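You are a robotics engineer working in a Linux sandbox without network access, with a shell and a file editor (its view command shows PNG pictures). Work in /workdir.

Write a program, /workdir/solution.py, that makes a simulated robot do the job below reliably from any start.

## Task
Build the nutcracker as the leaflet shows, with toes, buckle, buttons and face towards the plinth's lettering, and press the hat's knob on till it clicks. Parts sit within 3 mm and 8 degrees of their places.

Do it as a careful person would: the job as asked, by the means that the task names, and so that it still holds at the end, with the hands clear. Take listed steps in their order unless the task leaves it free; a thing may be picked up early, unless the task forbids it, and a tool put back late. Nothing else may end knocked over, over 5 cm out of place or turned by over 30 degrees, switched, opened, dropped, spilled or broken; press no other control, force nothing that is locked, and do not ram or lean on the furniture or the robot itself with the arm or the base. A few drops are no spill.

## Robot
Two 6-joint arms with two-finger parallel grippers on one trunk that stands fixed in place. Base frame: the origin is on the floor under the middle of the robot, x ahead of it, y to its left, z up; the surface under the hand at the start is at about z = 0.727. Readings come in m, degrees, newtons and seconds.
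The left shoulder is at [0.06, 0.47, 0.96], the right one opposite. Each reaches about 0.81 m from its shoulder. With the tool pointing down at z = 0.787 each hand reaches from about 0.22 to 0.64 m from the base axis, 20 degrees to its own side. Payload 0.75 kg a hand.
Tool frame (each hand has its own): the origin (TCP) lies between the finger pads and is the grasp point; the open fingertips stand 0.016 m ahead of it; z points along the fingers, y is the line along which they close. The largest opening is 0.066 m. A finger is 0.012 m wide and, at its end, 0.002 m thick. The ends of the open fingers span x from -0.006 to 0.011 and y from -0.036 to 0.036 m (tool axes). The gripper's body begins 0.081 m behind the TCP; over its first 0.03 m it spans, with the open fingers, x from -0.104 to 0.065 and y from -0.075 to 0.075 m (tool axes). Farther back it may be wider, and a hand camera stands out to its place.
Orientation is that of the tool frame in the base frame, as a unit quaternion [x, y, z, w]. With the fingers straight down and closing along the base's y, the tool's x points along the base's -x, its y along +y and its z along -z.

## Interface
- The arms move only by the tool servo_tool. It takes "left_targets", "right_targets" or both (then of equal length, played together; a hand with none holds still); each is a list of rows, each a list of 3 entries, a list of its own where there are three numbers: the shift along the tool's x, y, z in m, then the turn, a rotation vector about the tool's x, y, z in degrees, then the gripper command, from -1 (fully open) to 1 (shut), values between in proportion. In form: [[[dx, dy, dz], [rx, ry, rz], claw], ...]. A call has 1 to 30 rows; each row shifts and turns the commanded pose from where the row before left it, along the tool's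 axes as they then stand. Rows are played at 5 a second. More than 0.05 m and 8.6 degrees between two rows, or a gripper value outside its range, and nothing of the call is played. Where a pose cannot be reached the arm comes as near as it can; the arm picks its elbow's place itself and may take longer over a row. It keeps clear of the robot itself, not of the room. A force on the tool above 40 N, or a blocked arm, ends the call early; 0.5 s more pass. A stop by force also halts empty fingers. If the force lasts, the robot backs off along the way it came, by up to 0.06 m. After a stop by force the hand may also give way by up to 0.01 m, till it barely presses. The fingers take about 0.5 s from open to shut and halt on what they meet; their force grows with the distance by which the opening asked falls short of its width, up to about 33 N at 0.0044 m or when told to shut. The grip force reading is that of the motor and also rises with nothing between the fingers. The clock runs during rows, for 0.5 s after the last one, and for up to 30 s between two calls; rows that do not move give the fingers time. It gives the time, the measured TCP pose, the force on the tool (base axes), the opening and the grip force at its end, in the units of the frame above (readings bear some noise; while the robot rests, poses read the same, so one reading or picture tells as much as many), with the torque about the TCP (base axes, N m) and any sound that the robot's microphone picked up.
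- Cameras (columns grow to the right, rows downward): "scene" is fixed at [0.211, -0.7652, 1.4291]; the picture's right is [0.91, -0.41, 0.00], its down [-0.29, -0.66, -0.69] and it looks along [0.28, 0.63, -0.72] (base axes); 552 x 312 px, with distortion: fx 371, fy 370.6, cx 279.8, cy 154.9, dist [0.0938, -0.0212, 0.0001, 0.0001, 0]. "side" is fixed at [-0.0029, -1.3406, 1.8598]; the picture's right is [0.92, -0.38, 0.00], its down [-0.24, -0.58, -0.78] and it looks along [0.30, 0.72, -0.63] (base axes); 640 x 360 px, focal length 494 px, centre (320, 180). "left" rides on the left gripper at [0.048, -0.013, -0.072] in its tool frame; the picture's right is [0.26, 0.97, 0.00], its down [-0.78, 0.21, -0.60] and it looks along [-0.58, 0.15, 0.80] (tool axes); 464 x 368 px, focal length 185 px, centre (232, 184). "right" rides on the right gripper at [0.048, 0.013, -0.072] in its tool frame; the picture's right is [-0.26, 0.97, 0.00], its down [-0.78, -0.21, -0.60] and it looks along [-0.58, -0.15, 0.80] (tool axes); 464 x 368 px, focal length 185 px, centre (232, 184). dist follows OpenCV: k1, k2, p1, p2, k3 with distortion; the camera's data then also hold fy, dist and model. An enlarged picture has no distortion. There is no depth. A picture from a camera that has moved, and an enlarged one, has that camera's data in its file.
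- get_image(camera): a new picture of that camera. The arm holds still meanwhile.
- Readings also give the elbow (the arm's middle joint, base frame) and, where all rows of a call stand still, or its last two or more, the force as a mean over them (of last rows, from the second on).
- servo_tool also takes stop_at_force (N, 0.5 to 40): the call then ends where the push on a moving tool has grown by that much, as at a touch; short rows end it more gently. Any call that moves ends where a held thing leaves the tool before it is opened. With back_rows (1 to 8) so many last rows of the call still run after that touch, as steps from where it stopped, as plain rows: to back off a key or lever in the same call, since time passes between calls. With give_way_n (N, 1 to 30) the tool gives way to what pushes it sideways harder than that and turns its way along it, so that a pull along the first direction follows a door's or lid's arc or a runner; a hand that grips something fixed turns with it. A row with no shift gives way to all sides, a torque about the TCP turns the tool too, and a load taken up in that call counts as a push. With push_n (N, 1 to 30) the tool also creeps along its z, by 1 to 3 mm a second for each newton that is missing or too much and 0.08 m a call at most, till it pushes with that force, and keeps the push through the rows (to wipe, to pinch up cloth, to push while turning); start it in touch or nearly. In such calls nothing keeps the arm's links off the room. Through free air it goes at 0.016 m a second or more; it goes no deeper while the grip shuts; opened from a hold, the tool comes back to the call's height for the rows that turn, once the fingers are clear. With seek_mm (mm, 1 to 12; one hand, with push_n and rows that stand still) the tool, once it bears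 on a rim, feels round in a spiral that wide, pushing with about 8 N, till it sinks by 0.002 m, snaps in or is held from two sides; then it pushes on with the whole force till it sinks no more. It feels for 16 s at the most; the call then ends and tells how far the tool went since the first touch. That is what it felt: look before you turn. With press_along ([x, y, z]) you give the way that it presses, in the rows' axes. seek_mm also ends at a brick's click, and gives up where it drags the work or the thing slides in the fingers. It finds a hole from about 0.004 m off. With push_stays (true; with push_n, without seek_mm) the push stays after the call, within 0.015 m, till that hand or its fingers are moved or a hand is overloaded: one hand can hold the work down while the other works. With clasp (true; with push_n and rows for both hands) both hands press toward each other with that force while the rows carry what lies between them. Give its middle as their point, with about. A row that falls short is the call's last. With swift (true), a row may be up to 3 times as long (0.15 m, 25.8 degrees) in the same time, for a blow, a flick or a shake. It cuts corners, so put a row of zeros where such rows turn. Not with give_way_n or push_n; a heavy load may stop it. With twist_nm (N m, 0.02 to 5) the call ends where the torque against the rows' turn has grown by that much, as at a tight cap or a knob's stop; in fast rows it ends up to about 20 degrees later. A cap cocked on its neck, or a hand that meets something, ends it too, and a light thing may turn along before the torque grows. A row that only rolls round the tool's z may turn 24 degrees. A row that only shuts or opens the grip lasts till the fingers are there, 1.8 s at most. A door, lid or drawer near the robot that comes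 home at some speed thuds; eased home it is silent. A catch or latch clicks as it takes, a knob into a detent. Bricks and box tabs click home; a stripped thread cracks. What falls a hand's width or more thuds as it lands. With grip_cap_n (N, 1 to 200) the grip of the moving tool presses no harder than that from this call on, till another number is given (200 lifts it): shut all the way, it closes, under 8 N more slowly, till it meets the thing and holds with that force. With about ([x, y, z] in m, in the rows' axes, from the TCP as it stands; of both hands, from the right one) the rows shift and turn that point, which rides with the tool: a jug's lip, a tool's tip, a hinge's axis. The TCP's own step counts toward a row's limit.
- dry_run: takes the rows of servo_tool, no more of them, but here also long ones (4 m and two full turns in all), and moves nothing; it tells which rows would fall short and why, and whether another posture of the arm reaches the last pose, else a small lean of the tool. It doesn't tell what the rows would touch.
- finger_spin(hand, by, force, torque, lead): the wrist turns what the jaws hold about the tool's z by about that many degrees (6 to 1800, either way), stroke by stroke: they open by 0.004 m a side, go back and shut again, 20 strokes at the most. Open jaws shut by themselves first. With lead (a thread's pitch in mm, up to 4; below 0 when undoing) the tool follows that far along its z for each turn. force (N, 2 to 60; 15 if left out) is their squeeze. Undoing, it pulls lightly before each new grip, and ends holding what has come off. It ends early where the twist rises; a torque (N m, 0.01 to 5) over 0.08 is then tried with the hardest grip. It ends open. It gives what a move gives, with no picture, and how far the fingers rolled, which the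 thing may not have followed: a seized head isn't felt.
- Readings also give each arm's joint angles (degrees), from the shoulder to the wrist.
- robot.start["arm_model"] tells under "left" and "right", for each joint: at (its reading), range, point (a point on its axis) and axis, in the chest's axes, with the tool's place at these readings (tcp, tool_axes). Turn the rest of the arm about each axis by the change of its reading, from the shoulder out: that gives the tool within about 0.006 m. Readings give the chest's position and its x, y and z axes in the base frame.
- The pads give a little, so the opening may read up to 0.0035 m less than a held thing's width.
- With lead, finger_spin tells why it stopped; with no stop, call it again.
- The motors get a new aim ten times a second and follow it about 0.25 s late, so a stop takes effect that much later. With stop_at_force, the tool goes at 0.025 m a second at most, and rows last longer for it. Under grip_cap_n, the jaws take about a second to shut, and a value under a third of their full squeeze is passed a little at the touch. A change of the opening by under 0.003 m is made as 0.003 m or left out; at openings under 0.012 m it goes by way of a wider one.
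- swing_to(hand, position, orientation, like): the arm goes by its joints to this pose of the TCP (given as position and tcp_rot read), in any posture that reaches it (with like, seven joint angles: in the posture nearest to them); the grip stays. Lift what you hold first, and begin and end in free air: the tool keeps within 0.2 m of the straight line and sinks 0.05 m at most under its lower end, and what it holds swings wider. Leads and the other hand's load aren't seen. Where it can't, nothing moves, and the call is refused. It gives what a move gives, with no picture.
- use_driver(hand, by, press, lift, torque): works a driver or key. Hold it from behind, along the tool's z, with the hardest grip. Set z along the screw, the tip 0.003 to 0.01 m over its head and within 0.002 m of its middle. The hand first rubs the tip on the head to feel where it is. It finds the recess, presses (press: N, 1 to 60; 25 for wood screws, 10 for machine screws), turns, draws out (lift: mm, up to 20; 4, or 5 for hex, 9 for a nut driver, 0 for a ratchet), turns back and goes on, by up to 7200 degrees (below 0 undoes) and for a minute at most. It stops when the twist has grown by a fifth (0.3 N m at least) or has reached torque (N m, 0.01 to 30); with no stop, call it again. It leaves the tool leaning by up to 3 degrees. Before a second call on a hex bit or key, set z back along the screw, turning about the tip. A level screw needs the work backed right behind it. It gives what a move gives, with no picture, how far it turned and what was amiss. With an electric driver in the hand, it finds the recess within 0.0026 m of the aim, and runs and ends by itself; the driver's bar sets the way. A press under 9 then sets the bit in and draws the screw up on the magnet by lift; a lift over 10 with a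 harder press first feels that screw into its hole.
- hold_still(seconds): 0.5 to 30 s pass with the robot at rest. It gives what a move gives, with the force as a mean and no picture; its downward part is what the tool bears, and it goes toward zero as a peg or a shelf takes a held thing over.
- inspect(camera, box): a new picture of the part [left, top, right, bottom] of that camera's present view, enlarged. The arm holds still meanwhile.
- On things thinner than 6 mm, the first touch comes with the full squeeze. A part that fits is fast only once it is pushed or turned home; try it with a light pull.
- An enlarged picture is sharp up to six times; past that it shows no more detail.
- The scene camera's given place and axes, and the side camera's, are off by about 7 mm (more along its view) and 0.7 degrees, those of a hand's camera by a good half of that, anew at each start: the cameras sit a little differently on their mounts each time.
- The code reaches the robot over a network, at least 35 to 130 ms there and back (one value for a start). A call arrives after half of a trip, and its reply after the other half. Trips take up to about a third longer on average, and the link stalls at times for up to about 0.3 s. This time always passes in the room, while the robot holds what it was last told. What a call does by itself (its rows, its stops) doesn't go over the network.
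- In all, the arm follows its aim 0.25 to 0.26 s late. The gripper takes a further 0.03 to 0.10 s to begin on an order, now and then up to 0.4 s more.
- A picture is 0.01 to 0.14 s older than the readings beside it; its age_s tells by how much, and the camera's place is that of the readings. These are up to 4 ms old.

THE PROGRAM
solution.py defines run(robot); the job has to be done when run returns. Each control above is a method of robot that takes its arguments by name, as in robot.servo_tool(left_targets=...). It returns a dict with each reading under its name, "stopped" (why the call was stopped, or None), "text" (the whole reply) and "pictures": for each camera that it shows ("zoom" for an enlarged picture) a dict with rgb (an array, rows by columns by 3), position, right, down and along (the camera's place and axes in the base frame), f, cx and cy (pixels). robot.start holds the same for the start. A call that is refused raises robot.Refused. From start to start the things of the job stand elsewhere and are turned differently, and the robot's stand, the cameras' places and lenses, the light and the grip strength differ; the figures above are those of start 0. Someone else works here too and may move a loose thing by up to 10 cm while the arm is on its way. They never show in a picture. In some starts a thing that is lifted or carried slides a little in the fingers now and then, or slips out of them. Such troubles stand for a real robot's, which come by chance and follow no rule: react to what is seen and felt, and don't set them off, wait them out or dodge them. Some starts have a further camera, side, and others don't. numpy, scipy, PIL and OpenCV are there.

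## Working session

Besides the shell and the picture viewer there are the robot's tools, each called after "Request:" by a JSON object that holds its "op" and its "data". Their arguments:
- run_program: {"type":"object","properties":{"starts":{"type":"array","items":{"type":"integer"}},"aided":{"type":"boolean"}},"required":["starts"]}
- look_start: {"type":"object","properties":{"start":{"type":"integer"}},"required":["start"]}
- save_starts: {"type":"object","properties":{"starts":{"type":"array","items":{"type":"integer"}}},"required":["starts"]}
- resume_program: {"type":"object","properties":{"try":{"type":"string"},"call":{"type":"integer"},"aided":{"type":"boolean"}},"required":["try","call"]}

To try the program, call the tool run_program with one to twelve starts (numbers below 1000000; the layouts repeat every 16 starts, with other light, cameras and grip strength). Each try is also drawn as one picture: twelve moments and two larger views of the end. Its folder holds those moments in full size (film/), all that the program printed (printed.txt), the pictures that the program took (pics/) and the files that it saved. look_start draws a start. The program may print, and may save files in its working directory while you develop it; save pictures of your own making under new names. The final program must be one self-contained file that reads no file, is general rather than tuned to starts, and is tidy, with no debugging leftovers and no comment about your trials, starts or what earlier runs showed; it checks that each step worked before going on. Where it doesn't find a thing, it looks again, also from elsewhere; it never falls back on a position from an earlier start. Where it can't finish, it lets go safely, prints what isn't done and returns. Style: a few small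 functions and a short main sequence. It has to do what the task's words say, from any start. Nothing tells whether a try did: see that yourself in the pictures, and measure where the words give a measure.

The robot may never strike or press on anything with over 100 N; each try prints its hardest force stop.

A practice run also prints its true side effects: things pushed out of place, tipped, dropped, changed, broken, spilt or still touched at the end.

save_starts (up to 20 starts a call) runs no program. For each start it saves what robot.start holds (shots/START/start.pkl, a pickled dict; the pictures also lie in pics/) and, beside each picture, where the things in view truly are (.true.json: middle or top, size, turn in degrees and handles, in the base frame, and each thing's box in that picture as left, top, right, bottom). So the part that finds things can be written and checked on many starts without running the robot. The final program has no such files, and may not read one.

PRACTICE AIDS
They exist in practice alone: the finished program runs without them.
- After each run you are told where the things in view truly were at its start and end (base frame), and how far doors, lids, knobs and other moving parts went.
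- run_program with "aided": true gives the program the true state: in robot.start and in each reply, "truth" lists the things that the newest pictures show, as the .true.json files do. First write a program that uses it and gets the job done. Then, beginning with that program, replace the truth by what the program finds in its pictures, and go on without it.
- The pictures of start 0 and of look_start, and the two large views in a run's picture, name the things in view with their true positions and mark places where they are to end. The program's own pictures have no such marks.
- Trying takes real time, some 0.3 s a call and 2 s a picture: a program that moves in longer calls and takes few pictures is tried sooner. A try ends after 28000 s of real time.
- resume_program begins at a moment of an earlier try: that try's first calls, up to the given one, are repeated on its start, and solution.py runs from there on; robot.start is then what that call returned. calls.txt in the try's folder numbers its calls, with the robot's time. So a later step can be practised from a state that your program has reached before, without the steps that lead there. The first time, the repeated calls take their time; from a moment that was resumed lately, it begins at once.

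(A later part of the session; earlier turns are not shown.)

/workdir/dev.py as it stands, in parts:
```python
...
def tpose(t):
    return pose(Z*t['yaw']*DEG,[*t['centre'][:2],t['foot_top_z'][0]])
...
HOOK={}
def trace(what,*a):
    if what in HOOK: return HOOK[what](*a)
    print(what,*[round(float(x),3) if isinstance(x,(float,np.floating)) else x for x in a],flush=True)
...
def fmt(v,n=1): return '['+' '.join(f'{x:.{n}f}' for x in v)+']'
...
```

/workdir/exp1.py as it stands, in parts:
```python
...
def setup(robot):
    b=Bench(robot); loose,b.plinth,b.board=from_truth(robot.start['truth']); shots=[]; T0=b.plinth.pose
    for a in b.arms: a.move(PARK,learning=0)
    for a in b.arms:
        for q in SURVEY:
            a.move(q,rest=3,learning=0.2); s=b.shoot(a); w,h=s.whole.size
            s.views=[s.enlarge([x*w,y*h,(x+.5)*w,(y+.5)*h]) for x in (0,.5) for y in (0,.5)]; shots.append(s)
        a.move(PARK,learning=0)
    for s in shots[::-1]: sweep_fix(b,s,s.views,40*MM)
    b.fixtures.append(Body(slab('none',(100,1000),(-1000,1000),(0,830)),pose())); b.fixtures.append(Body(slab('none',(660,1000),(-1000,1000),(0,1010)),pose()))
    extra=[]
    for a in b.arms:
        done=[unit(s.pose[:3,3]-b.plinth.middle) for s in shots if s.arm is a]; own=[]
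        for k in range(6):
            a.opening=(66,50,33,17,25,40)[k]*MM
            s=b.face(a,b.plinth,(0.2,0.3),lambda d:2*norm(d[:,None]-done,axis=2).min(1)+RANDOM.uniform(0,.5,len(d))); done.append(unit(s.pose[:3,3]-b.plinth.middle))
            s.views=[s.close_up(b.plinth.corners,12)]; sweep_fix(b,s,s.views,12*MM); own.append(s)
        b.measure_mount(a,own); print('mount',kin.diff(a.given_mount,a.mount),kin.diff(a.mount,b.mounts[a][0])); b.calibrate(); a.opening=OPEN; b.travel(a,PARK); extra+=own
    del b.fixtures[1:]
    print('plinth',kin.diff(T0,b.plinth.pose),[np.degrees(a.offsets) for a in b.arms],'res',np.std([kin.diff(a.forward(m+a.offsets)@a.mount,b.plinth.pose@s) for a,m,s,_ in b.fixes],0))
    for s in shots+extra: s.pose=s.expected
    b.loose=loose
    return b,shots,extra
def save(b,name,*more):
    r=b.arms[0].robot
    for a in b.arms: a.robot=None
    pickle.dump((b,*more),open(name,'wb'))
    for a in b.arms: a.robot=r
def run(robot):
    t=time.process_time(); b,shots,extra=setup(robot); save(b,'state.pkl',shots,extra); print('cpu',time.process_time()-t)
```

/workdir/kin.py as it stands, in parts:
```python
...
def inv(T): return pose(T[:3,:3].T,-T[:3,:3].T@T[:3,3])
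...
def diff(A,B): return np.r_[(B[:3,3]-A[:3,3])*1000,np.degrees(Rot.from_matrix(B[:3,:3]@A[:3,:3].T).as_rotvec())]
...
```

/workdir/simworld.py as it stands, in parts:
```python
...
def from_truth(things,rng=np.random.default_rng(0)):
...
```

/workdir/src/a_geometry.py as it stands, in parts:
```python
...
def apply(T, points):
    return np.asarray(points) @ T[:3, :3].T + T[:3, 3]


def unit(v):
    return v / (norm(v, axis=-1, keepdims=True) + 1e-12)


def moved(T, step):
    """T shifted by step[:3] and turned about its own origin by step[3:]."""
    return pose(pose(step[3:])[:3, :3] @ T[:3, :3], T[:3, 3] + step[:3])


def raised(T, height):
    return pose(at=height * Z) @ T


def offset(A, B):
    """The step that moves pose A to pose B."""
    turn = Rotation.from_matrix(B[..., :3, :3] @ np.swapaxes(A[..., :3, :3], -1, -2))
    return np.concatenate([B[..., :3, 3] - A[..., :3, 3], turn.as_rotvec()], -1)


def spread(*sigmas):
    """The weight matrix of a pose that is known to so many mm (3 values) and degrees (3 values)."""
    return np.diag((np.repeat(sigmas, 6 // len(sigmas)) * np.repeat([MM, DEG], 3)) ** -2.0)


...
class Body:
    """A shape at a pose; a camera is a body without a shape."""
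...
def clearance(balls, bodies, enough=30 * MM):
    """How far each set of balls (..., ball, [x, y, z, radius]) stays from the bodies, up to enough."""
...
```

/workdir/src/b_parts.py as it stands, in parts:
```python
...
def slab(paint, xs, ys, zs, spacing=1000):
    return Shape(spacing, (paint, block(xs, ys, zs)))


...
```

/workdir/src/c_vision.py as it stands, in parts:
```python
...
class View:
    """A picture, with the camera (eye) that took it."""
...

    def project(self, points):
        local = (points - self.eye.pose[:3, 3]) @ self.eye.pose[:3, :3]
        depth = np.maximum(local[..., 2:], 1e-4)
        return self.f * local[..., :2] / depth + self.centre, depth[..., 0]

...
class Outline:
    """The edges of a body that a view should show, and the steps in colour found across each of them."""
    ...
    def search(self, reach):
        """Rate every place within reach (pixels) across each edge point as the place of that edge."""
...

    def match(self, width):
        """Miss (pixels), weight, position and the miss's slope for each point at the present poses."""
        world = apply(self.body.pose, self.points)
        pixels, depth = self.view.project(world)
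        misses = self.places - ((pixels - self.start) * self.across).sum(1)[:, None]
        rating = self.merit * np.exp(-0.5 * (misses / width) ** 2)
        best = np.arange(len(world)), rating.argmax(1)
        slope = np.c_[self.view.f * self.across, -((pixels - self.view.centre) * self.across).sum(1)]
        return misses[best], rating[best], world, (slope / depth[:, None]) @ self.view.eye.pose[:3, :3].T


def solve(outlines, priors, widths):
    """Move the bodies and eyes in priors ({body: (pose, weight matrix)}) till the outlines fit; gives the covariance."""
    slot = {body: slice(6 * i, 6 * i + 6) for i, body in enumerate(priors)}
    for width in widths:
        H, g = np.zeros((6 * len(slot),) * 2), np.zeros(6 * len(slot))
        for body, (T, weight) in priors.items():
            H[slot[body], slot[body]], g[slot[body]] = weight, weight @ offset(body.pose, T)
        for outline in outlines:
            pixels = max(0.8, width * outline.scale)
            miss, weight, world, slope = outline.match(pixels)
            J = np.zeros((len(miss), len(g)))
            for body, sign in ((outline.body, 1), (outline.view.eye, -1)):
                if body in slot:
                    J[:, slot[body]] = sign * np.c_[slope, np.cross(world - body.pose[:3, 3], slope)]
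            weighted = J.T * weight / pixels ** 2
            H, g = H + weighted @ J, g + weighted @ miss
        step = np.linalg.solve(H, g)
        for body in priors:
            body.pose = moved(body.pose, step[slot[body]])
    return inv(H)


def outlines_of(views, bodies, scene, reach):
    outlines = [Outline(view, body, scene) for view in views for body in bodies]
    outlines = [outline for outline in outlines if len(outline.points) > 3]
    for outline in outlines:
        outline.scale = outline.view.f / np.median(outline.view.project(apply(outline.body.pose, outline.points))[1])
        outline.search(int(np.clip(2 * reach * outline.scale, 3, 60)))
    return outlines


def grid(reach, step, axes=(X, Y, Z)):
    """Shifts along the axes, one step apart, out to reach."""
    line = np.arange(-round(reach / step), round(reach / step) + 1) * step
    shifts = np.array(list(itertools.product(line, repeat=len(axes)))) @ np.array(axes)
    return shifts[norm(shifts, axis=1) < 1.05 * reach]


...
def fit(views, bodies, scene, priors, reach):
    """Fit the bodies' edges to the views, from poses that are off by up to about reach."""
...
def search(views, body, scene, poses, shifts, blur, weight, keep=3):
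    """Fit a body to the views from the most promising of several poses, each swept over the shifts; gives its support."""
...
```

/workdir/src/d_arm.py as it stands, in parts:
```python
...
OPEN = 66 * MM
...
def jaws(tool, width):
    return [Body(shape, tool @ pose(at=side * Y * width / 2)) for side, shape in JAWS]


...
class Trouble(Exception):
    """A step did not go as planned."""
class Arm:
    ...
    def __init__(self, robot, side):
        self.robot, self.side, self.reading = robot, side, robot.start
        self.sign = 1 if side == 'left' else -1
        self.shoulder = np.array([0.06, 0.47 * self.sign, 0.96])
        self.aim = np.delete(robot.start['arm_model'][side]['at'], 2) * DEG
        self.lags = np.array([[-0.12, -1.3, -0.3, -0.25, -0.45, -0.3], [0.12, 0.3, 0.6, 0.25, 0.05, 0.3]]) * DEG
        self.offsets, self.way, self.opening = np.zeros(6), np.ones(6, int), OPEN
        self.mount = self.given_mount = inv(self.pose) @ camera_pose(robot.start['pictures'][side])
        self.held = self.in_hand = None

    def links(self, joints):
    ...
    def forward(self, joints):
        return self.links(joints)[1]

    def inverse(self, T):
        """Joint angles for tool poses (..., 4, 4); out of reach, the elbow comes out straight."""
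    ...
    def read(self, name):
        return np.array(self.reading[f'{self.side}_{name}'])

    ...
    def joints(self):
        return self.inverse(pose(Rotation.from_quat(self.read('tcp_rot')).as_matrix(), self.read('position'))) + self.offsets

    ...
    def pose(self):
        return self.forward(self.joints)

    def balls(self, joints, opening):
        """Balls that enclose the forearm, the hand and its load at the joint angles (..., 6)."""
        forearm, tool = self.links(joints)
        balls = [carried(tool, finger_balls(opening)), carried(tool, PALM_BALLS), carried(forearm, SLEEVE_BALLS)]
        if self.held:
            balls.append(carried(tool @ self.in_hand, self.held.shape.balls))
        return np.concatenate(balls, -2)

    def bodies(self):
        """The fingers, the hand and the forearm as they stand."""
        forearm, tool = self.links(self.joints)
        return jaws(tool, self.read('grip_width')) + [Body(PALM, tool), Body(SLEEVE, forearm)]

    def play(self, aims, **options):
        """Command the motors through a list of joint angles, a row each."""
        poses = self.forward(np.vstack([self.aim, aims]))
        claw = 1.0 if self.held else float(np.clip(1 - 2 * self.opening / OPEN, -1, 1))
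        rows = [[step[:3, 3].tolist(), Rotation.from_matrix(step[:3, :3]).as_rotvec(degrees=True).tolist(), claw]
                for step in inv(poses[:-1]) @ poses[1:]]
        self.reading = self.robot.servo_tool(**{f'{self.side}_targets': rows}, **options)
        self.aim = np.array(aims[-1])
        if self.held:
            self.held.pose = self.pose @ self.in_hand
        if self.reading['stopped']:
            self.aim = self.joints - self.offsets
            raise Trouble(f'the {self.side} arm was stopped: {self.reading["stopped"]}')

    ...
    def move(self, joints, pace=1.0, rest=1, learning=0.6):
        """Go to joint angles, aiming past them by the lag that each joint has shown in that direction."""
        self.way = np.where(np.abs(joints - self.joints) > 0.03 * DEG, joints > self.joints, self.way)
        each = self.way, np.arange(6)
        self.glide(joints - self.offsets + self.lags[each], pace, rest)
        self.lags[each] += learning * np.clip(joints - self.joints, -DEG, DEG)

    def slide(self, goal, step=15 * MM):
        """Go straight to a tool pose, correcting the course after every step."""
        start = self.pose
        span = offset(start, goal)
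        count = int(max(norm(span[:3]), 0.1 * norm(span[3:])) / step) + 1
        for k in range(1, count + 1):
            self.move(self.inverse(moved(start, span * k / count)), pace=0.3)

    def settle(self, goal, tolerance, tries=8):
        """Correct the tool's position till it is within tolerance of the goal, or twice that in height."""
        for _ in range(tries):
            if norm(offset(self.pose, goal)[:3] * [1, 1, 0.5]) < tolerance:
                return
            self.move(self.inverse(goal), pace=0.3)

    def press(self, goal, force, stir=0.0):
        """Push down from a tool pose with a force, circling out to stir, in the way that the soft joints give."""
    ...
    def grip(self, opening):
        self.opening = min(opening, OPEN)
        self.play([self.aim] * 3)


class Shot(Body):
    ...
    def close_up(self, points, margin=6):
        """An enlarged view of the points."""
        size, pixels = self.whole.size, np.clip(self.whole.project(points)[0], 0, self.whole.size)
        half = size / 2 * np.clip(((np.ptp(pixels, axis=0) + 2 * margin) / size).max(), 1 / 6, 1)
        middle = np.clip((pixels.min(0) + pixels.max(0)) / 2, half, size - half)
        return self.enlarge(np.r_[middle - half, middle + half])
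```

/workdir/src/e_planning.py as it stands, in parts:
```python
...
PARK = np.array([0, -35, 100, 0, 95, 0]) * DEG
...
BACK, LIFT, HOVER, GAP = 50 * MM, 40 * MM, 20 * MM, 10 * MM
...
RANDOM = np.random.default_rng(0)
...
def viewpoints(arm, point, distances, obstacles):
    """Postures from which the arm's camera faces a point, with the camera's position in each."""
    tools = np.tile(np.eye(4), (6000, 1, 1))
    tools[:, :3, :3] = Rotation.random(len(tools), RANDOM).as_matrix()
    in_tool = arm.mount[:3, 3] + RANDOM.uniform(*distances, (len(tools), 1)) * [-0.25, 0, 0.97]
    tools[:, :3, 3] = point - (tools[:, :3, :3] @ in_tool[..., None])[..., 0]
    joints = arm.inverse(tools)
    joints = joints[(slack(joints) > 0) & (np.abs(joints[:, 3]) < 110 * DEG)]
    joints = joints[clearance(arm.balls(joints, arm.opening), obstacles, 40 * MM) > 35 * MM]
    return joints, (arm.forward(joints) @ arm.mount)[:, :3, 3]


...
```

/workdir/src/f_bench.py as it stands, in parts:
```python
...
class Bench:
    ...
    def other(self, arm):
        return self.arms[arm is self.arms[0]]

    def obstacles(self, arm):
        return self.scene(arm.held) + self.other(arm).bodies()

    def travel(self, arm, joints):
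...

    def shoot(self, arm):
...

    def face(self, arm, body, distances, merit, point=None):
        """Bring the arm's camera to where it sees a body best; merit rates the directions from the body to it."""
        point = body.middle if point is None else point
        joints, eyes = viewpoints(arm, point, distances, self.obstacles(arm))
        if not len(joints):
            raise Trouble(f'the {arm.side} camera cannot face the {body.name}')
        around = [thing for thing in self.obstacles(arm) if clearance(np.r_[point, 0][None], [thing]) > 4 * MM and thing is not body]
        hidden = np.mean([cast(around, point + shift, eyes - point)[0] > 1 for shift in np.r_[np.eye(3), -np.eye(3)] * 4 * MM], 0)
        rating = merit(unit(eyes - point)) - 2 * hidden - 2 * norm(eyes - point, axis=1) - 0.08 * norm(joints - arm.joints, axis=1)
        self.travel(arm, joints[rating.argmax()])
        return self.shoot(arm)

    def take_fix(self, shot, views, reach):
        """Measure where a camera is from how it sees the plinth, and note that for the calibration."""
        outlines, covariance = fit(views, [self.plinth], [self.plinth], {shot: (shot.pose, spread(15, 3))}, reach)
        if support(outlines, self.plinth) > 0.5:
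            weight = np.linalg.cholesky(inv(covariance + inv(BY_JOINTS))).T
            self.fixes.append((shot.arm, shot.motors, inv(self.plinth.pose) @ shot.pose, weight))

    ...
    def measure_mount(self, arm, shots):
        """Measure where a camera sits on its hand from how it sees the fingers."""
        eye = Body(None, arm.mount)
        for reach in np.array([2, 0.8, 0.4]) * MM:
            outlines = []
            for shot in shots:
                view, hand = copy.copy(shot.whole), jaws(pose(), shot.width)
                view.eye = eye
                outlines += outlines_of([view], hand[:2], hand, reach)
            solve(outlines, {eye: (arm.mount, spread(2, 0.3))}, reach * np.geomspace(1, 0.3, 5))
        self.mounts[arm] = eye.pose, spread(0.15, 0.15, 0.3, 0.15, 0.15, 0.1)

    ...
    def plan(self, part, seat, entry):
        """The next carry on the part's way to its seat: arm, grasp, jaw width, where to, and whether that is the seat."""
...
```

View /workdir/tmp/b.png

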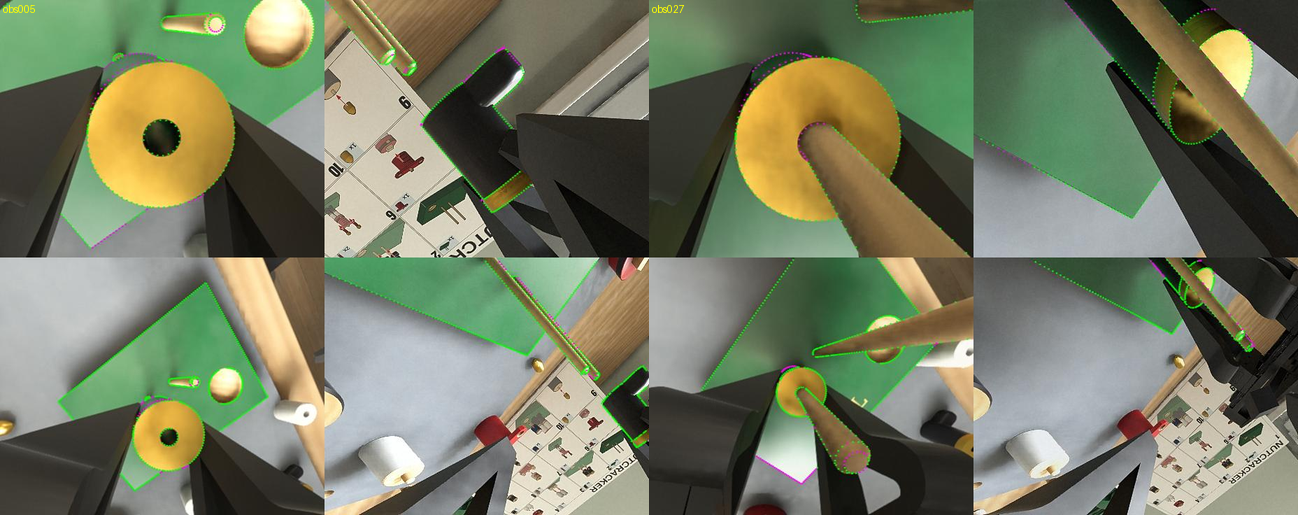

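```bash
cd /workdir && python3 - <<'E'
s=open('src/c_vision.py').read()
i=s.index("    def match(self, width):"); j=s.index("def outlines_of")
s=s[:i]+'''    def match(self, width):
        """For each point at the present poses: how many pixels off its best edge lies, and how good that is."""
        pixels = self.view.project(apply(self.body.pose, self.points))[0]
        misses = self.places - ((pixels - self.start) * self.across).sum(1)[:, None]
        rating = self.merit * np.exp(-0.5 * (misses / width) ** 2)
        best = np.arange(len(pixels)), rating.argmax(1)
        return misses[best], rating[best]

    def slopes(self):
        """How the points move across their edges with a step of the body, and with one of the eye."""
        T, eye, world = self.body.pose, self.view.eye.pose, apply(self.body.pose, self.points)
        pixels, depth = self.view.project(world)
        shift = np.c_[self.view.f * self.across, -((pixels - self.view.centre) * self.across).sum(1)] / depth[:, None]
        shift = shift @ eye[:3, :3].T
        turn = np.cross(world - T[:3, 3], shift)
        rounded = np.abs(turn @ T[:3, 2]) < 0.17 * norm(self.points[:, :2], axis=1) * norm(shift, axis=1)
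        turn -= np.outer(turn @ T[:3, 2] * rounded, T[:3, 2])
        return np.c_[shift, turn], -np.c_[shift, np.cross(world - eye[:3, 3], shift)]

    def information(self):
        """The weight matrix that these edges promise for the body's pose."""
        slopes = self.slopes()[0]
        return (slopes.T * np.where(self.paint[0] == self.paint[1], 1, 5)) @ slopes


def solve(outlines, priors, widths):
    """Move the bodies and eyes in priors ({body: (pose, weight matrix)}) till the outlines fit; gives the covariance."""
    slot = {body: slice(6 * i, 6 * i + 6) for i, body in enumerate(priors)}
    for width in widths:
        H, g = np.zeros((6 * len(slot),) * 2), np.zeros(6 * len(slot))
        for body, (T, weight) in priors.items():
            H[slot[body], slot[body]], g[slot[body]] = weight, weight @ offset(body.pose, T)
        for outline in outlines:
            pixels = max(0.8, width * outline.scale)
            miss, weight = outline.match(pixels)
            J = np.zeros((len(miss), len(g)))
            for body, slopes in zip((outline.body, outline.view.eye), outline.slopes()):
                if body in slot:
                    J[:, slot[body]] = slopes
            weighted = J.T * weight / pixels ** 2
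            H, g = H + weighted @ J, g + weighted @ miss
        step = np.linalg.solve(H, g)
        for body in priors:
            body.pose = moved(body.pose, step[slot[body]])
    return inv(H)


'''+s[j:]
s=s.replace('''    def project(self, points):''','''    def through(self, eye):
        """This view with another eye."""
        view = copy.copy(self)
        view.eye = eye
        return view

    def project(self, points):''')
open('src/c_vision.py','w').write(s)

s=open('src/f_bench.py').read()
i=s.index("    def face("); j=s.index("    def take_fix")
s=s[:i]+'''    def face(self, arm, bodies, point, known=(), distances=(0.15, 0.3)):
        """Shoot a point from where the arm's camera adds most to what the known views tell of the bodies."""
        scene, others = self.scene(), self.other(arm).bodies()
        so_far = [sum((Outline(view, body, scene).information() for view in known), spread(2, 6)) for body in bodies]

        def doubt(joints):
            eye = Body(None, arm.forward(joints) @ arm.mount)
            eye.blockers = jaws(arm.forward(joints), arm.opening) + others
            view = arm.lens.through(eye)
            total = sum(np.diag(inv(weight + Outline(view, body, scene).information())) @ np.repeat([1, body.shape.radius ** 2], 3)
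                        for body, weight in zip(bodies, so_far))
            return total + (0.05 * MM * norm(joints - arm.joints)) ** 2

        postures = viewpoints(arm, point, distances, self.obstacles(arm))
        if not len(postures):
            raise Trouble(f'the {arm.side} camera cannot face the {bodies[0].name}')
        self.travel(arm, min(postures[:70], key=doubt))
        return self.shoot(arm)

'''+s[j:]
s=s.replace('''                view, hand = copy.copy(shot.whole), jaws(pose(), shot.width)
                view.eye = eye
                outlines += outlines_of([view], hand[:2], hand, reach)''','''                hand = jaws(pose(), shot.width)
                outlines += outlines_of([shot.whole.through(eye)], hand[:2], hand, reach)''')
open('src/f_bench.py','w').write(s)

s=open('src/e_planning.py').read()
s=s.replace("faces a point, with the camera's position in each.","faces a point.")
s=s.replace('''    joints = joints[clearance(arm.balls(joints, arm.opening), obstacles, 40 * MM) > 35 * MM]
    return joints, (arm.forward(joints) @ arm.mount)[:, :3, 3]''','''    return joints[clearance(arm.balls(joints, arm.opening), obstacles, 40 * MM) > 35 * MM]''')
open('src/e_planning.py','w').write(s)

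s=open('src/d_arm.py').read()
s=s.replace("        self.held = self.in_hand = None\n","        self.lens, self.held, self.in_hand = View(robot.start['pictures'][side], None), None, None\n")
s=s.replace("        self.aim = np.array(aims[-1])\n","        self.aim = np.array(aims[-1])\n        trace('reading', self)  #DEV\n")
open('src/d_arm.py','w').write(s)

s=open('exp1.py').read()
i=s.index("            s=b.face("); j=s.index("done.append(")
s=s[:i]+"""            Q=viewpoints(a,b.plinth.middle,(0.2,0.3),b.obstacles(a)); d=unit((a.forward(Q)@a.mount)[:,:3,3]-b.plinth.middle)
            b.travel(a,Q[(2*norm(d[:,None]-done,axis=2).min(1)+RANDOM.uniform(0,.5,len(d))).argmax()]); s=b.shoot(a); """+s[j:]
s=s.replace("print('mount',kin.diff(a.given_mount,a.mount),kin.diff(a.mount,b.mounts[a][0])); ","")
open('exp1.py','w').write(s)
E
cat >> dev.py <<'E'
def _reading(a):
    t=[l for l in a.reading['text'].splitlines() if any(w in l for w in ('sound','click','thud','hear','microph'))]
    if t: print('SOUND',t,[k for k in a.reading if not k.startswith(('left','right'))],flush=True)
HOOK['reading']=_reading
def _step(what,a,place): print(' ',what,fmt(kin.diff(place,a.held.pose)),'F',fmt(a.read('wrist_force'),0),flush=True)
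HOOK['step']=_step
E
cat > src/g_handling.py <<'E'


# ---------------------------------------------------------------- taking, fitting and putting down

RESTING = spread(10, 10, 1, 2, 2, 20)
BUILT = spread(2, 2, 0.7, 0.3, 0.3, 2)
WATCHING = spread(1, 0.2)


def in_frame(T, weight):
    """A weight matrix that is given along the axes of T, in the base's axes."""
    R = np.kron(np.eye(2), T[:3, :3])
    return R @ weight @ R.T


def see_resting(bench, arm, part, reach):
    views = [bench.shoot(arm).close_up(part.corners, 25)]
    before = part.pose  #DEV
    seen = search(views, part, bench.scene(), [part.pose], grid(reach, MM, (X, Y)), 1.5 * MM, RESTING)
    trace('observe', views, bench.scene(), [part], [before])  #DEV


def see_held(bench, arm, views):
    part, tool = arm.held, arm.pose
    weight, shifts = in_frame(tool, spread(3, 1, 3, 8, 8, 8)), grid(10 * MM, MM, tool[:3, [0, 2]].T)
    seen = search(views, part, bench.scene(), [part.pose], shifts, MM, weight)
    arm.in_hand = inv(tool) @ part.pose


def take(bench, arm, part, grasp, width):
    arm.opening = min(width + GAP, OPEN)
    bench.travel(bench.other(arm), PARK)
    bench.travel(arm, arm.inverse(part.pose @ grasp @ pose(at=-BACK * Z)))
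    see_resting(bench, arm, part, 12 * MM)
    arm.slide(part.pose @ grasp @ pose(at=-0.8 * BACK * Z))
    arm.slide(part.pose @ grasp, 10 * MM)
    see_resting(bench, arm, part, 4 * MM)
    arm.settle(part.pose @ grasp, MM)
    arm.held, arm.in_hand = part, inv(arm.pose) @ part.pose
    arm.grip(width)
    trace('grip', width, arm.read('grip_width'), arm.read('grasp_force'))  #DEV


def lift(bench, arm):
    arm.slide(raised(arm.pose, LIFT))
    views, before = [bench.shoot(arm).close_up(arm.held.corners, 25)], arm.held.pose
    see_held(bench, arm, views)
    trace('observe', views, bench.scene(), [arm.held], [before])  #DEV


def sight(bench, shots, part, base):
    """Measure a part and what it goes on together; the rest of the work shifts with the latter."""
    arm, before = shots[0].arm, base.pose
    of_part, of_base = ([shot.close_up(body.corners, 20) for shot in shots] for body in (part, base))
    was = [part.pose, base.pose]  #DEV
    if arm.held:
        see_held(bench, arm, of_part)
    else:
        search(of_part, part, bench.scene(), [part.pose], grid(6 * MM, MM), MM, spread(3, 5))
    search(of_base, base, bench.scene(), [base.pose], grid(8 * MM, MM, (X, Y)), MM, BUILT)
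    priors = {part: (part.pose, spread(2, 3)), base: (base.pose, BUILT), shots[1]: (shots[1].pose, WATCHING)}
    fit(of_part + of_base, [part, base], bench.scene(), priors, 1.5 * MM)
    trace('observe', of_part + of_base, bench.scene(), [part, base], was)  #DEV
    for body in [bench.plinth] + bench.built:
        if body is not base:
            body.pose = moved(before, offset(before, base.pose) * [1, 1, 1, 0, 0, base is bench.plinth]) @ inv(before) @ body.pose
    if arm.held:
        arm.in_hand = inv(arm.pose) @ part.pose


def over(arm, place, height):
    """The tool pose that holds the part at a height over a place."""
    return place @ pose(at=height * Z) @ inv(arm.in_hand)


def height_over(arm, place):
    return (inv(place) @ arm.held.pose)[2, 3]


def push_home(arm, place):
    """Ease the held part down to its place, stirring it where it sticks; tells whether it got there."""
    stalls = 0
    while (height := height_over(arm, place)) > 0.8 * MM and stalls < 3:
        arm.move(arm.inverse(over(arm, place, max(height - 6 * MM, -2 * MM))), pace=0.3, learning=0)
        trace('step', 'down', arm, place)  #DEV
        if height_over(arm, place) > max(height - 2 * MM, 0.8 * MM):
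            arm.press(over(arm, place, height_over(arm, place)), 2 + stalls, (1 + stalls) * MM)
            trace('step', 'stir', arm, place)  #DEV
        stalls = stalls + 1 if height_over(arm, place) > height - MM else 0
    arm.press(arm.pose, 0)
    return stalls < 3


def insert(bench, arm, base, seat, entry):
    part, watcher = arm.held, bench.other(arm)
    bench.travel(arm, arm.inverse(over(arm, base.pose @ seat, entry + HOVER)))
    own = bench.shoot(arm)
    sight(bench, [own, bench.face(watcher, [part, base], apply(base.pose @ seat, entry * Z), [own.whole])], part, base)
    for _ in range(5):
        arm.slide(over(arm, base.pose @ seat, entry + 14 * MM), 6 * MM)
        arm.slide(over(arm, base.pose @ seat, entry + 9 * MM), 7 * MM)
        sight(bench, [bench.shoot(arm), bench.shoot(watcher)], part, base)
        for height in (5, 2):
            arm.slide(over(arm, base.pose @ seat, entry + height * MM))
            trace('step', 'near', arm, base.pose @ seat)  #DEV
        if push_home(arm, base.pose @ seat) or height_over(arm, base.pose @ seat) < entry - 3 * MM:
            return
        arm.slide(over(arm, base.pose @ seat, entry + HOVER))
    raise Trouble(f'the {part.name} does not go onto the {base.name}')


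def put_down(bench, arm, place):
    bench.travel(arm, arm.inverse(raised(place, LIFT) @ inv(arm.in_hand)))
    arm.slide(raised(place, 4 * MM) @ inv(arm.in_hand), 10 * MM)
    arm.move(arm.inverse(raised(place, -2 * MM) @ inv(arm.in_hand)), pace=0.3, learning=0)


def release(bench, arm):
    arm.held = None
    arm.grip(arm.opening + GAP)
    arm.slide(arm.pose @ pose(at=-BACK * Z))
E
cat > exp3.py <<'E'
from exp1 import *
def knob(b,a,base,seat):
    g=a.pose
    for f in (4,8,12,15,0):
        a.press(g,f); trace('step',f'press{f}',a,base.pose@seat)
def run(robot):
    b,shots,extra=setup(robot); save(b,'state.pkl',shots,extra)
    T0=from_truth(robot.start['truth'])[1].pose
    for p in b.loose+[b.board]: p.pose=b.plinth.pose@inv(T0)@p.pose
    for t in robot.start['truth']:
        if 'leaflet' in t['name']: b.fixtures.append(Body(slab('none',(-210,210),(-97,97),(0,265)),tpose(t)))
    for kind,on,at,entry in STEPS:
        base=next(x for x in [b.plinth]+b.built if x.name==on); seat=pose(at=np.array(at)*MM); entry*=MM
        part=next(p for p in b.loose if p.name==kind); home=False
        while not home:
            a,grasp,width,place,home=b.plan(part,base.pose@seat,entry)
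            take(b,a,part,grasp,width); lift(b,a)
            if home: seat=inv(base.pose)@place; insert(b,a,base,seat,entry)
            else: put_down(b,a,place)
            if home and kind=='knob': knob(b,a,base,seat)
            release(b,a)
        sight(b,[b.shoot(a),b.shoot(b.other(a))],part,base); print('PLACED',kind,fmt(kin.diff(base.pose@seat,part.pose)),'t',a.reading['time'],flush=True)
        b.loose.remove(part); b.built.append(part)
    for a in b.arms: b.travel(a,PARK)
E
echo "import sys; sys.path.insert(0,'/workdir')
from exp3 import run" > solution.py; ./py -c "import exp3"
```

```text
(no output)
```

Request:
{"op": "run_program", "data": {"starts": [4], "aided": true}}

```text
start 4: the program ran to its end; ended at 1172 s after 941 calls; force stops 0; side effects: none; picture: runs/018_start4/film.png
truly, at the start (base frame, m): green plinth middle [0.393, 0.0, 0.806], turned 3.0 degrees; black boot middle [0.277, 0.145, 0.764], turned 130.0 degrees; white leg middle [0.377, 0.155, 0.763], turned 170.0 degrees; black boot middle [0.232, 0.254, 0.764], turned -166.0 degrees; white leg middle [0.561, -0.053, 0.763], turned 159.0 degrees; belted coat skirt middle [0.427, 0.218, 0.761], turned -82.0 degrees; red chest middle [0.573, -0.175, 0.777], turned -87.0 degrees; red arm middle [0.44, -0.362, 0.77], turned 8.0 degrees; red arm middle [0.614, -0.329, 0.77], turned -135.0 degrees; painted head middle [0.456, -0.181, 0.769], turned 88.0 degrees; tall black hat middle [0.529, 0.035, 0.768], turned 30.0 degrees; blue drum middle [0.306, 0.292, 0.761], turned -133.0 degrees; gold hat knob middle [0.399, -0.21, 0.755], turned -82.0 degrees; grey project board middle [0.413, 0.014, 0.737], turned -82.0 degrees; nutcracker leaflet middle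 [0.807, -0.126, 0.864], turned -67.0 degrees
truly, at the end (base frame, m): green plinth middle [0.395, -0.001, 0.806], turned 2.0 degrees; black boot middle [0.379, 0.002, 0.794], turned -11.0 degrees; white leg middle [0.381, 0.009, 0.835], turned -107.0 degrees; black boot middle [0.409, 0.002, 0.794], turned 1.0 degrees; white leg middle [0.409, 0.01, 0.835], turned 108.0 degrees; belted coat skirt middle [0.394, 0.01, 0.872], turned 2.0 degrees; red chest middle [0.394, 0.009, 0.912], turned 3.0 degrees; red arm middle [0.355, 0.008, 0.911], turned 142.0 degrees; red arm middle [0.433, 0.011, 0.911], turned -42.0 degrees; painted head middle [0.394, 0.006, 0.96], turned 1.0 degrees; tall black hat middle [0.394, 0.009, 1.0], turned 41.0 degrees; blue drum middle [0.451, -0.023, 0.783], turned -101.0 degrees; gold hat knob middle [0.394, 0.009, 1.029], turned 2.0 degrees
1
obs63 knob:0.62 [0.2 -0.4 0.2 -0.7 -0.7 0.0]
obs64 knob:0.61 [0.6 0.8 -0.8 -0.9 1.4 0.0] hat:0.69 [0.9 -0.7 -0.4 0.3 -0.1 0.1]
obs65 knob:0.65 [-0.4 0.2 -0.1 0.2 0.1 0.0] hat:0.70 [0.1 0.1 0.1 0.0 0.0 0.0]
  near [-0.4 -0.1 13.7 0.3 -0.2 0.2] F [1 2 3]
  near [0.5 -0.9 13.2 -0.0 -0.3 -0.1] F [1 1 2]
  down [-0.1 0.3 8.1 -0.2 -0.2 0.4] F [0 1 2]
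  down [-0.3 0.4 2.9 0.1 0.1 -0.0] F [5 8 2]
  down [-0.4 0.5 1.2 0.1 -0.1 -0.0] F [5 6 2]
  stir [-0.7 -2.2 1.1 -0.2 0.3 0.0] F [-0 -0 -1]
  down [-1.7 1.6 0.8 0.1 -0.3 0.2] F [1 -0 3]
  stir [-0.9 -1.4 1.0 -0.2 0.1 -0.1] F [2 3 1]
  down [-1.7 1.5 1.0 -0.0 -0.4 0.5] F [0 -1 4]
  stir [-0.6 -2.8 1.0 -0.4 0.2 -0.2] F [3 4 3]
  down [-2.2 1.9 0.8 0.0 -0.5 0.6] F [-1 -2 3]
  stir [-1.4 -3.6 1.2 -0.4 0.4 0.0] F [1 1 -0]
  press4 [-1.5 -5.9 1.2 -0.7 0.7 -0.1] F [4 7 4]
SOUND ['heard: snap'] ['stopped', 'text', 'time', 'chest position', 'chest axes', 'heard', 'truth', 'pictures']
  press8 [-2.3 -8.4 -0.2 -1.3 1.1 -0.3] F [4 5 7]
  press12 [-4.0 -11.9 -0.3 -1.9 1.5 -0.6] F [0 -1 8]
  press15 [-3.7 -12.4 -0.3 -1.8 1.4 -0.7] F [4 4 14]
  press0 [-2.7 -8.5 2.8 -1.1 0.7 -0.4] F [0 0 -2]
obs66 knob:0.68 [2.0 8.4 -2.8 0.6 -0.7 0.0] hat:0.72 [-0.6 0.0 0.0 -0.0 0.0 -0.0]
PLACED knob [-0.1 -0.1 -0.1 -0.4 -0.0 -0.4] t 1018.0
plan drum:L40(4.0) rest
obs67 drum:0.60 [2.2 0.2 1.6 -0.9 0.0 -0.0]
obs68 drum:0.54 [0.0 0.5 0.2 -0.2 0.0 -0.0]
grip 0.032 0.0304 33.6
obs69 drum:0.48 [-0.3 -0.2 0.4 0.1 0.0 -0.0]
plan drum:R30f(0.9) home
obs70 drum:0.16 [-3.9 1.0 -2.8 1.2 3.0 -3.2]
obs71 drum:0.18 [1.3 0.0 -0.0 -0.3 -2.2 -0.5]
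grip 0.032 0.0304 33.3
obs72 drum:0.22 [-0.3 -0.2 -0.6 0.5 -1.7 -0.0]
obs73 drum:0.54 [-1.2 -0.9 1.1 -0.9 2.0 0.0] plinth:0.78 [-0.3 0.7 1.3 -0.1 -0.3 0.1]
obs74 drum:0.52 [0.1 0.0 -0.2 -0.2 0.0 0.0] plinth:0.78 [0.3 0.1 0.2 -0.1 0.0 0.0]
  near [1.0 0.9 16.8 0.1 -0.2 0.2] F [-5 -4 3]
  near [0.3 0.1 10.9 0.1 -0.1 -0.3] F [-1 -1 1]
  down [0.5 0.1 7.2 0.0 -0.0 -0.1] F [-4 -6 5]
  down [1.5 1.1 7.3 0.6 -0.3 0.2] F [-4 -5 7]
  stir [0.0 -1.5 4.6 -0.1 0.2 -0.3] F [1 2 1]
  down [1.3 -0.3 2.3 0.0 0.0 -0.2] F [-7 -8 6]
  down [1.5 0.6 2.2 0.3 -0.1 -0.0] F [-4 -4 7]
  stir [1.2 0.1 2.1 0.2 -0.0 0.1] F [-2 0 4]
  down [1.3 0.3 2.1 0.3 0.1 0.0] F [-2 -2 6]
  stir [0.9 -0.0 1.9 -0.0 0.0 0.1] F [-2 -1 5]
  down [1.1 0.2 1.9 0.1 0.1 -0.1] F [-4 -5 7]
  stir [1.0 0.0 1.6 0.0 0.1 0.2] F [-4 -2 7]
obs75 drum:0.52 [-0.5 -0.8 1.0 -0.8 -0.3 0.0] plinth:0.68 [0.1 -0.4 0.1 -0.1 -0.1 0.1]
PLACED drum [0.4 -0.5 2.5 -0.7 -0.1 0.1] t 1158.7
```

```bash
cd /workdir; cat > tmp/short.py <<'E'
import sys
L=open(sys.argv[1]+'/printed.txt').read().splitlines()
for i,l in enumerate(L):
    if l.startswith('  down') and 1<i<len(L)-1 and L[i-1].startswith('  down') and L[i+1].startswith('  down'): continue
    print(l[:170])
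E
python3 tmp/short.py runs/018_start4 | sed -n '1,/obs61/p'
```

```text
plinth [ 1.89 -3.32 -0.43  0.    0.   -0.22] [array([-0.22, -0.26, -0.03,  1.88, -1.49, -0.09]), array([ 0.44,  0.28, -0.23, -2.7 ,  0.77, -1.59])] res [0.52 0.7  1.39 0.
plan boot:L10f(0.6) home
obs1 boot:0.58 [1.8 0.2 0.9 -1.5 -1.6 6.1]
obs2 boot:0.51 [-1.1 1.2 0.1 1.3 1.6 -3.1]
grip 0.024 0.0237 33.6
obs3 boot:0.66 [0.0 0.1 0.2 0.6 -0.6 -1.1]
obs4 boot:0.61 [-0.2 -0.1 0.2 -0.4 0.1 -0.7] plinth:0.76 [0.1 0.2 0.4 0.1 -0.1 -0.1]
obs5 boot:0.65 [-0.0 0.5 -0.1 0.5 0.1 0.3] plinth:0.78 [0.2 0.2 0.2 -0.1 0.0 -0.1]
  near [-1.3 0.3 94.5 0.4 0.2 0.3] F [5 -8 0]
  near [-0.6 0.5 94.5 0.4 0.2 0.3] F [3 -5 0]
  down [-0.4 0.1 87.2 -0.2 0.0 -0.2] F [2 -4 -2]
  down [0.9 -1.6 0.9 -0.3 -0.3 -0.1] F [-3 4 8]
  stir [0.9 -1.3 0.9 -0.4 -0.5 -0.2] F [-1 0 8]
  down [0.8 -0.7 0.7 0.1 -0.1 -0.0] F [1 -2 3]
obs6 boot:0.58 [-0.8 -0.2 -0.2 -0.5 0.4 -13.9] plinth:0.75 [0.2 -0.8 0.1 0.0 -0.1 -0.4]
PLACED boot [-0.1 0.0 0.4 -0.3 0.2 -13.4] t 283.4
plan boot:L10(0.8) home
obs7 boot:0.63 [1.3 0.4 1.3 0.0 -0.1 -0.1]
obs8 boot:0.63 [-0.1 0.1 -0.0 0.0 0.2 1.0]
grip 0.024 0.0226 33.6
obs9 boot:0.70 [1.1 0.2 0.9 0.3 -0.2 0.2]
obs10 boot:0.63 [-0.4 0.1 -0.1 0.0 0.1 -0.8] plinth:0.77 [-0.2 -0.2 -0.1 -0.1 -0.1 -0.1]
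obs11 boot:0.64 [0.0 -0.0 0.2 0.1 -0.1 0.2] plinth:0.77 [-0.0 -0.0 0.1 0.0 -0.0 0.0]
  near [-0.8 0.6 94.4 0.4 0.0 0.2] F [6 -9 2]
  near [-0.9 0.5 91.5 -0.0 0.3 -0.1] F [7 -10 -0]
  down [-0.8 1.1 82.5 0.4 0.3 -0.2] F [-1 0 2]
  down [1.0 0.1 0.9 0.2 -0.1 -0.2] F [3 -4 2]
  stir [1.2 0.2 1.0 0.1 -0.2 0.1] F [-3 4 10]
  down [1.2 0.1 0.9 0.1 -0.1 -0.0] F [-2 3 12]
  stir [1.4 0.3 0.9 0.2 -0.2 0.2] F [1 -2 14]
  down [1.3 0.1 0.8 0.1 -0.1 -0.0] F [-2 3 13]
obs12 boot:0.62 [-0.2 -0.2 -0.3 -0.1 0.1 1.5] plinth:0.74 [0.8 0.2 0.2 0.0 0.1 0.2]
PLACED boot [0.3 -0.2 0.3 -0.0 -0.1 1.2] t 364.8
plan leg:L20(0.6) home
obs13 leg:0.61 [0.6 0.8 0.9 0.1 -0.1 -0.0]
obs14 leg:0.60 [0.3 -0.0 0.2 0.1 -0.1 0.0]
grip 0.023 0.0211 32.5
obs15 leg:0.62 [-0.6 0.9 -0.6 0.4 0.1 0.0]
obs16 leg:0.67 [0.2 0.4 -0.0 0.0 0.2 0.0] plinth:0.77 [0.5 0.1 -0.6 -0.0 0.0 0.1]
obs17 leg:0.72 [-0.5 -0.2 -0.0 -0.1 -0.0 0.0] plinth:0.78 [-0.1 -0.1 -0.1 -0.0 -0.0 0.0]
  near [0.6 0.2 57.9 -0.2 0.0 0.2] F [0 -1 2]
  near [1.2 1.2 54.6 0.1 0.0 0.2] F [-1 1 1]
  down [-0.4 -0.1 48.7 0.3 0.1 -0.3] F [0 -0 1]
  down [0.7 0.3 0.1 0.2 -0.0 0.1] F [-1 1 4]
obs18 leg:0.63 [-0.6 -0.1 0.3 -0.1 0.1 0.0] plinth:0.77 [-0.3 0.2 0.3 0.1 0.1 -0.2]
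PLACED leg [0.3 -0.1 0.1 0.0 -0.0 0.4] t 434.2
plan leg:R30(1.2) home
obs19 leg:0.71 [-0.5 -0.9 -0.1 0.1 0.1 -0.0]
obs20 leg:0.67 [-0.1 -0.3 -0.1 -0.2 0.3 0.1]
grip 0.023 0.0216 33.3
obs21 leg:0.67 [0.8 -0.6 -0.3 0.4 0.2 -0.0]
obs22 leg:0.66 [-0.2 -0.2 0.5 -0.3 -0.1 -0.0] plinth:0.80 [-0.4 -0.8 -0.1 0.1 0.2 0.0]
obs23 leg:0.68 [-0.2 0.2 -0.2 0.1 -0.2 0.0] plinth:0.82 [0.1 0.1 -0.3 0.0 -0.1 -0.0]
  near [0.5 -0.2 57.3 0.0 -0.1 -0.3] F [1 1 2]
  near [-0.2 -0.5 55.3 -0.1 0.1 0.1] F [1 1 2]
  down [0.2 0.3 49.8 -0.0 0.1 0.4] F [0 1 2]
  down [-0.6 0.4 0.1 -0.0 0.1 0.4] F [-2 -1 4]
obs24 leg:0.66 [0.3 -0.3 0.2 -0.0 -0.1 -0.0] plinth:0.78 [0.0 0.1 0.1 -0.1 -0.0 -0.0]
PLACED leg [-0.2 0.1 0.1 -0.0 0.0 0.5] t 494.5
plan skirt:L10f(0.6) home
obs25 skirt:0.76 [1.1 0.3 2.0 0.5 -0.4 -0.2]
obs26 skirt:0.63 [0.1 0.0 -0.1 -0.2 0.2 -0.1]
grip 0.043 0.0408 33.2
obs27 skirt:0.65 [0.1 0.2 0.5 -0.0 -0.1 0.5]
obs28 skirt:0.70 [1.6 0.2 -0.7 0.3 -3.0 -2.4] plinth:0.70 [0.6 0.8 -0.3 0.2 -0.0 0.1]
obs29 skirt:0.71 [-0.0 0.3 0.2 0.1 -0.1 -0.1] plinth:0.74 [-0.0 -0.0 0.7 -0.2 0.0 -0.1]
  near [-0.9 0.7 16.9 0.4 0.4 0.1] F [5 -8 0]
  near [2.0 1.4 14.6 0.4 -0.4 0.1] F [4 -7 0]
  down [2.8 0.3 13.6 -0.2 -0.7 -0.1] F [5 -6 5]
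  stir [2.8 0.4 13.7 -0.0 -0.6 -0.1] F [-0 0 8]
  down [3.1 0.3 13.6 -0.1 -0.7 -0.0] F [1 -1 13]
  stir [-0.6 1.9 4.2 0.7 0.1 -0.1] F [2 -3 1]
  down [0.8 0.2 0.8 0.1 -0.1 -0.2] F [-0 1 12]
obs30 skirt:0.67 [-0.8 -0.4 -0.4 0.1 0.5 0.2] plinth:0.78 [-0.2 -0.1 -0.8 0.2 0.4 -0.3]
PLACED skirt [-0.5 0.3 1.2 0.1 -0.2 0.4] t 573.0
plan chest:R10(3.2) home
obs31 chest:0.72 [-1.3 -0.9 -0.4 0.1 0.2 0.0]
obs32 chest:0.62 [-0.5 -0.1 0.2 -0.1 0.3 -0.1]
grip 0.043 0.0421 33.2
obs33 chest:0.61 [-0.1 -0.6 0.3 0.2 -0.1 0.2]
obs34 chest:0.56 [-0.3 -0.7 -0.4 -0.6 -0.4 4.0] skirt:0.70 [0.6 -1.2 -1.1 -0.4 0.1 -0.6]
obs35 chest:0.57 [-0.4 0.1 0.1 0.2 0.1 0.2] skirt:0.70 [-0.8 -0.2 0.6 -1.1 0.4 0.3]
  near [0.8 -0.9 14.9 -0.4 -0.4 -0.0] F [-6 -8 -2]
  near [0.1 -0.7 10.1 -0.3 0.1 -0.2] F [2 3 2]
  down [0.4 0.4 5.9 0.4 -0.2 -0.1] F [7 10 0]
  down [0.1 0.2 0.6 0.3 -0.0 0.2] F [-0 1 1]
obs36 chest:0.60 [-0.3 -0.0 -0.5 0.9 -0.5 -0.0] skirt:0.67 [-0.0 0.0 -0.4 -0.8 -0.3 -0.3]
PLACED chest [0.2 -0.3 -0.9 1.9 -0.2 0.6] t 643.5
plan arm:R20s(2.1) home
obs37 arm:0.67 [-2.1 -1.3 -0.6 0.2 0.1 0.0]
obs38 arm:0.72 [0.2 0.5 -0.2 0.1 0.1 -0.0]
grip 0.022 0.0203 32.6
obs39 arm:0.71 [-0.4 0.4 0.7 0.2 -0.5 -0.0]
obs40 arm:0.65 [-0.1 0.3 -0.1 -0.0 -0.1 0.0] chest:0.58 [0.3 -0.5 -0.6 -0.8 -0.1 0.2]
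obs41 arm:0.68 [-0.2 -0.3 -0.5 -0.1 0.1 -0.0] chest:0.58 [0.2 0.3 -0.4 0.4 -0.1 -0.1]
  near [-0.8 -0.8 63.8 -0.5 0.0 0.3] F [4 8 2]
  near [-0.2 0.2 63.9 -0.2 -0.0 -0.1] F [6 7 2]
  down [-0.6 -0.3 56.8 -0.3 -0.1 -0.1] F [5 7 2]
  down [-0.6 0.4 0.1 -0.1 0.1 -0.2] F [1 2 4]
obs42 arm:0.63 [0.7 0.3 0.1 0.5 -0.3 0.0] chest:0.63 [0.1 0.8 0.3 0.4 0.1 0.4]
PLACED arm [-0.2 0.2 -0.2 0.1 -0.1 -0.8] t 711.9
plan arm:R30s(2.6) home
obs43 arm:0.73 [-1.5 -1.0 -1.3 0.2 0.1 0.0]
obs44 arm:0.72 [-0.1 0.0 0.4 0.0 0.1 0.0]
grip 0.022 0.0205 32.8
obs45 arm:0.71 [-0.4 0.4 0.3 0.8 -0.5 -0.0]
obs46 arm:0.66 [0.1 0.2 -0.2 -0.2 -0.2 0.0] chest:0.71 [-0.2 0.0 -0.0 0.1 -0.1 -0.3]
obs47 arm:0.69 [0.0 -0.1 -0.4 0.0 -0.0 0.0] chest:0.69 [0.1 -0.0 0.3 -0.1 0.0 -0.0]
  near [0.2 -1.2 66.5 -0.2 -0.3 0.1] F [0 2 2]
  near [0.1 0.9 64.5 0.2 -0.1 -0.2] F [0 1 2]
  down [0.1 -0.3 57.8 -0.1 0.2 0.1] F [0 2 2]
  down [1.4 -0.8 0.1 -0.5 -0.7 0.0] F [4 5 -1]
obs48 arm:0.62 [-4.3 1.6 0.6 1.3 1.3 0.0] chest:0.64 [-1.0 -0.7 0.4 -0.1 0.0 -0.3]
PLACED arm [0.3 -0.0 -0.2 0.3 -0.1 0.7] t 783.7
plan head:R30(0.5) home
obs49 head:0.56 [-1.2 -0.9 0.8 0.6 0.1 1.7]
obs50 head:0.56 [-0.3 0.5 -0.1 0.4 0.2 -0.0]
grip 0.042 0.0408 33.5
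obs51 head:0.52 [0.6 0.6 0.5 -0.1 -0.5 0.0]
obs52 head:0.54 [-0.8 -0.7 -0.0 -0.3 1.5 -0.6] chest:0.67 [-0.7 0.3 -0.0 0.4 0.1 -0.2]
obs53 head:0.51 [0.2 -0.0 0.4 0.0 0.0 0.0] chest:0.65 [0.1 0.2 0.4 0.2 0.1 0.1]
  near [0.6 -0.9 17.0 -0.0 -0.3 0.1] F [3 8 -0]
  near [-0.2 -0.3 11.2 -0.1 0.2 -0.2] F [-2 -5 -1]
  down [1.2 0.7 7.8 -0.0 -0.1 0.1] F [1 0 2]
  down [0.5 1.3 1.1 0.3 -0.3 0.2] F [1 2 4]
  stir [0.3 0.0 1.1 -0.0 -0.4 -0.1] F [0 0 4]
  down [0.8 0.8 1.1 0.1 -0.4 -0.0] F [-1 1 4]
  stir [0.6 -0.3 0.8 -0.3 -0.3 -0.3] F [-2 -2 4]
  down [0.4 0.6 1.0 0.2 -0.5 0.1] F [2 4 0]
  stir [0.5 0.0 0.6 -0.3 -0.3 -0.0] F [-2 -3 7]
obs54 head:0.51 [-0.4 -0.4 -0.3 -0.3 0.7 0.2] chest:0.65 [0.5 -0.6 0.2 -0.5 0.1 0.0]
PLACED head [-0.1 0.3 0.3 0.0 -0.1 0.2] t 861.4
plan hat:L30(1.0) home
obs55 hat:0.80 [0.5 0.0 1.9 -0.1 -0.1 0.0]
obs56 hat:0.72 [-0.1 -0.2 -0.1 0.0 -0.0 0.0]
grip 0.044 0.0421 32.9
obs57 hat:0.72 [-0.0 0.2 -0.1 0.1 -0.1 0.0]
obs58 hat:0.68 [-0.3 0.4 -0.1 -0.1 0.0 0.0] head:0.49 [-0.2 1.4 0.2 0.6 -0.3 -1.2]
obs59 hat:0.67 [-0.3 -0.1 -0.0 0.0 0.1 0.0] head:0.47 [-0.1 0.0 -0.3 0.0 -0.1 0.1]
  near [-0.6 0.1 15.6 0.1 -0.0 0.2] F [-0 -0 2]
  near [-0.1 -0.9 11.5 0.1 0.2 -0.3] F [1 -1 2]
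  down [0.0 0.4 6.7 -0.1 -0.3 -0.2] F [6 -6 1]
  down [-0.4 0.0 -0.2 -0.1 0.0 -0.0] F [-0 2 1]
obs60 hat:0.67 [0.5 0.1 0.1 -0.3 0.0 -0.0] head:0.54 [-0.2 -0.3 -0.2 -0.8 0.5 -0.5]
PLACED hat [0.0 -0.6 -0.1 0.2 -0.4 0.4] t 920.2
plan knob:R30s(2.9) home
obs61 knob:0.80 [-1.9 0.3 1.2 -0.1 -0.3 -0.0]
```

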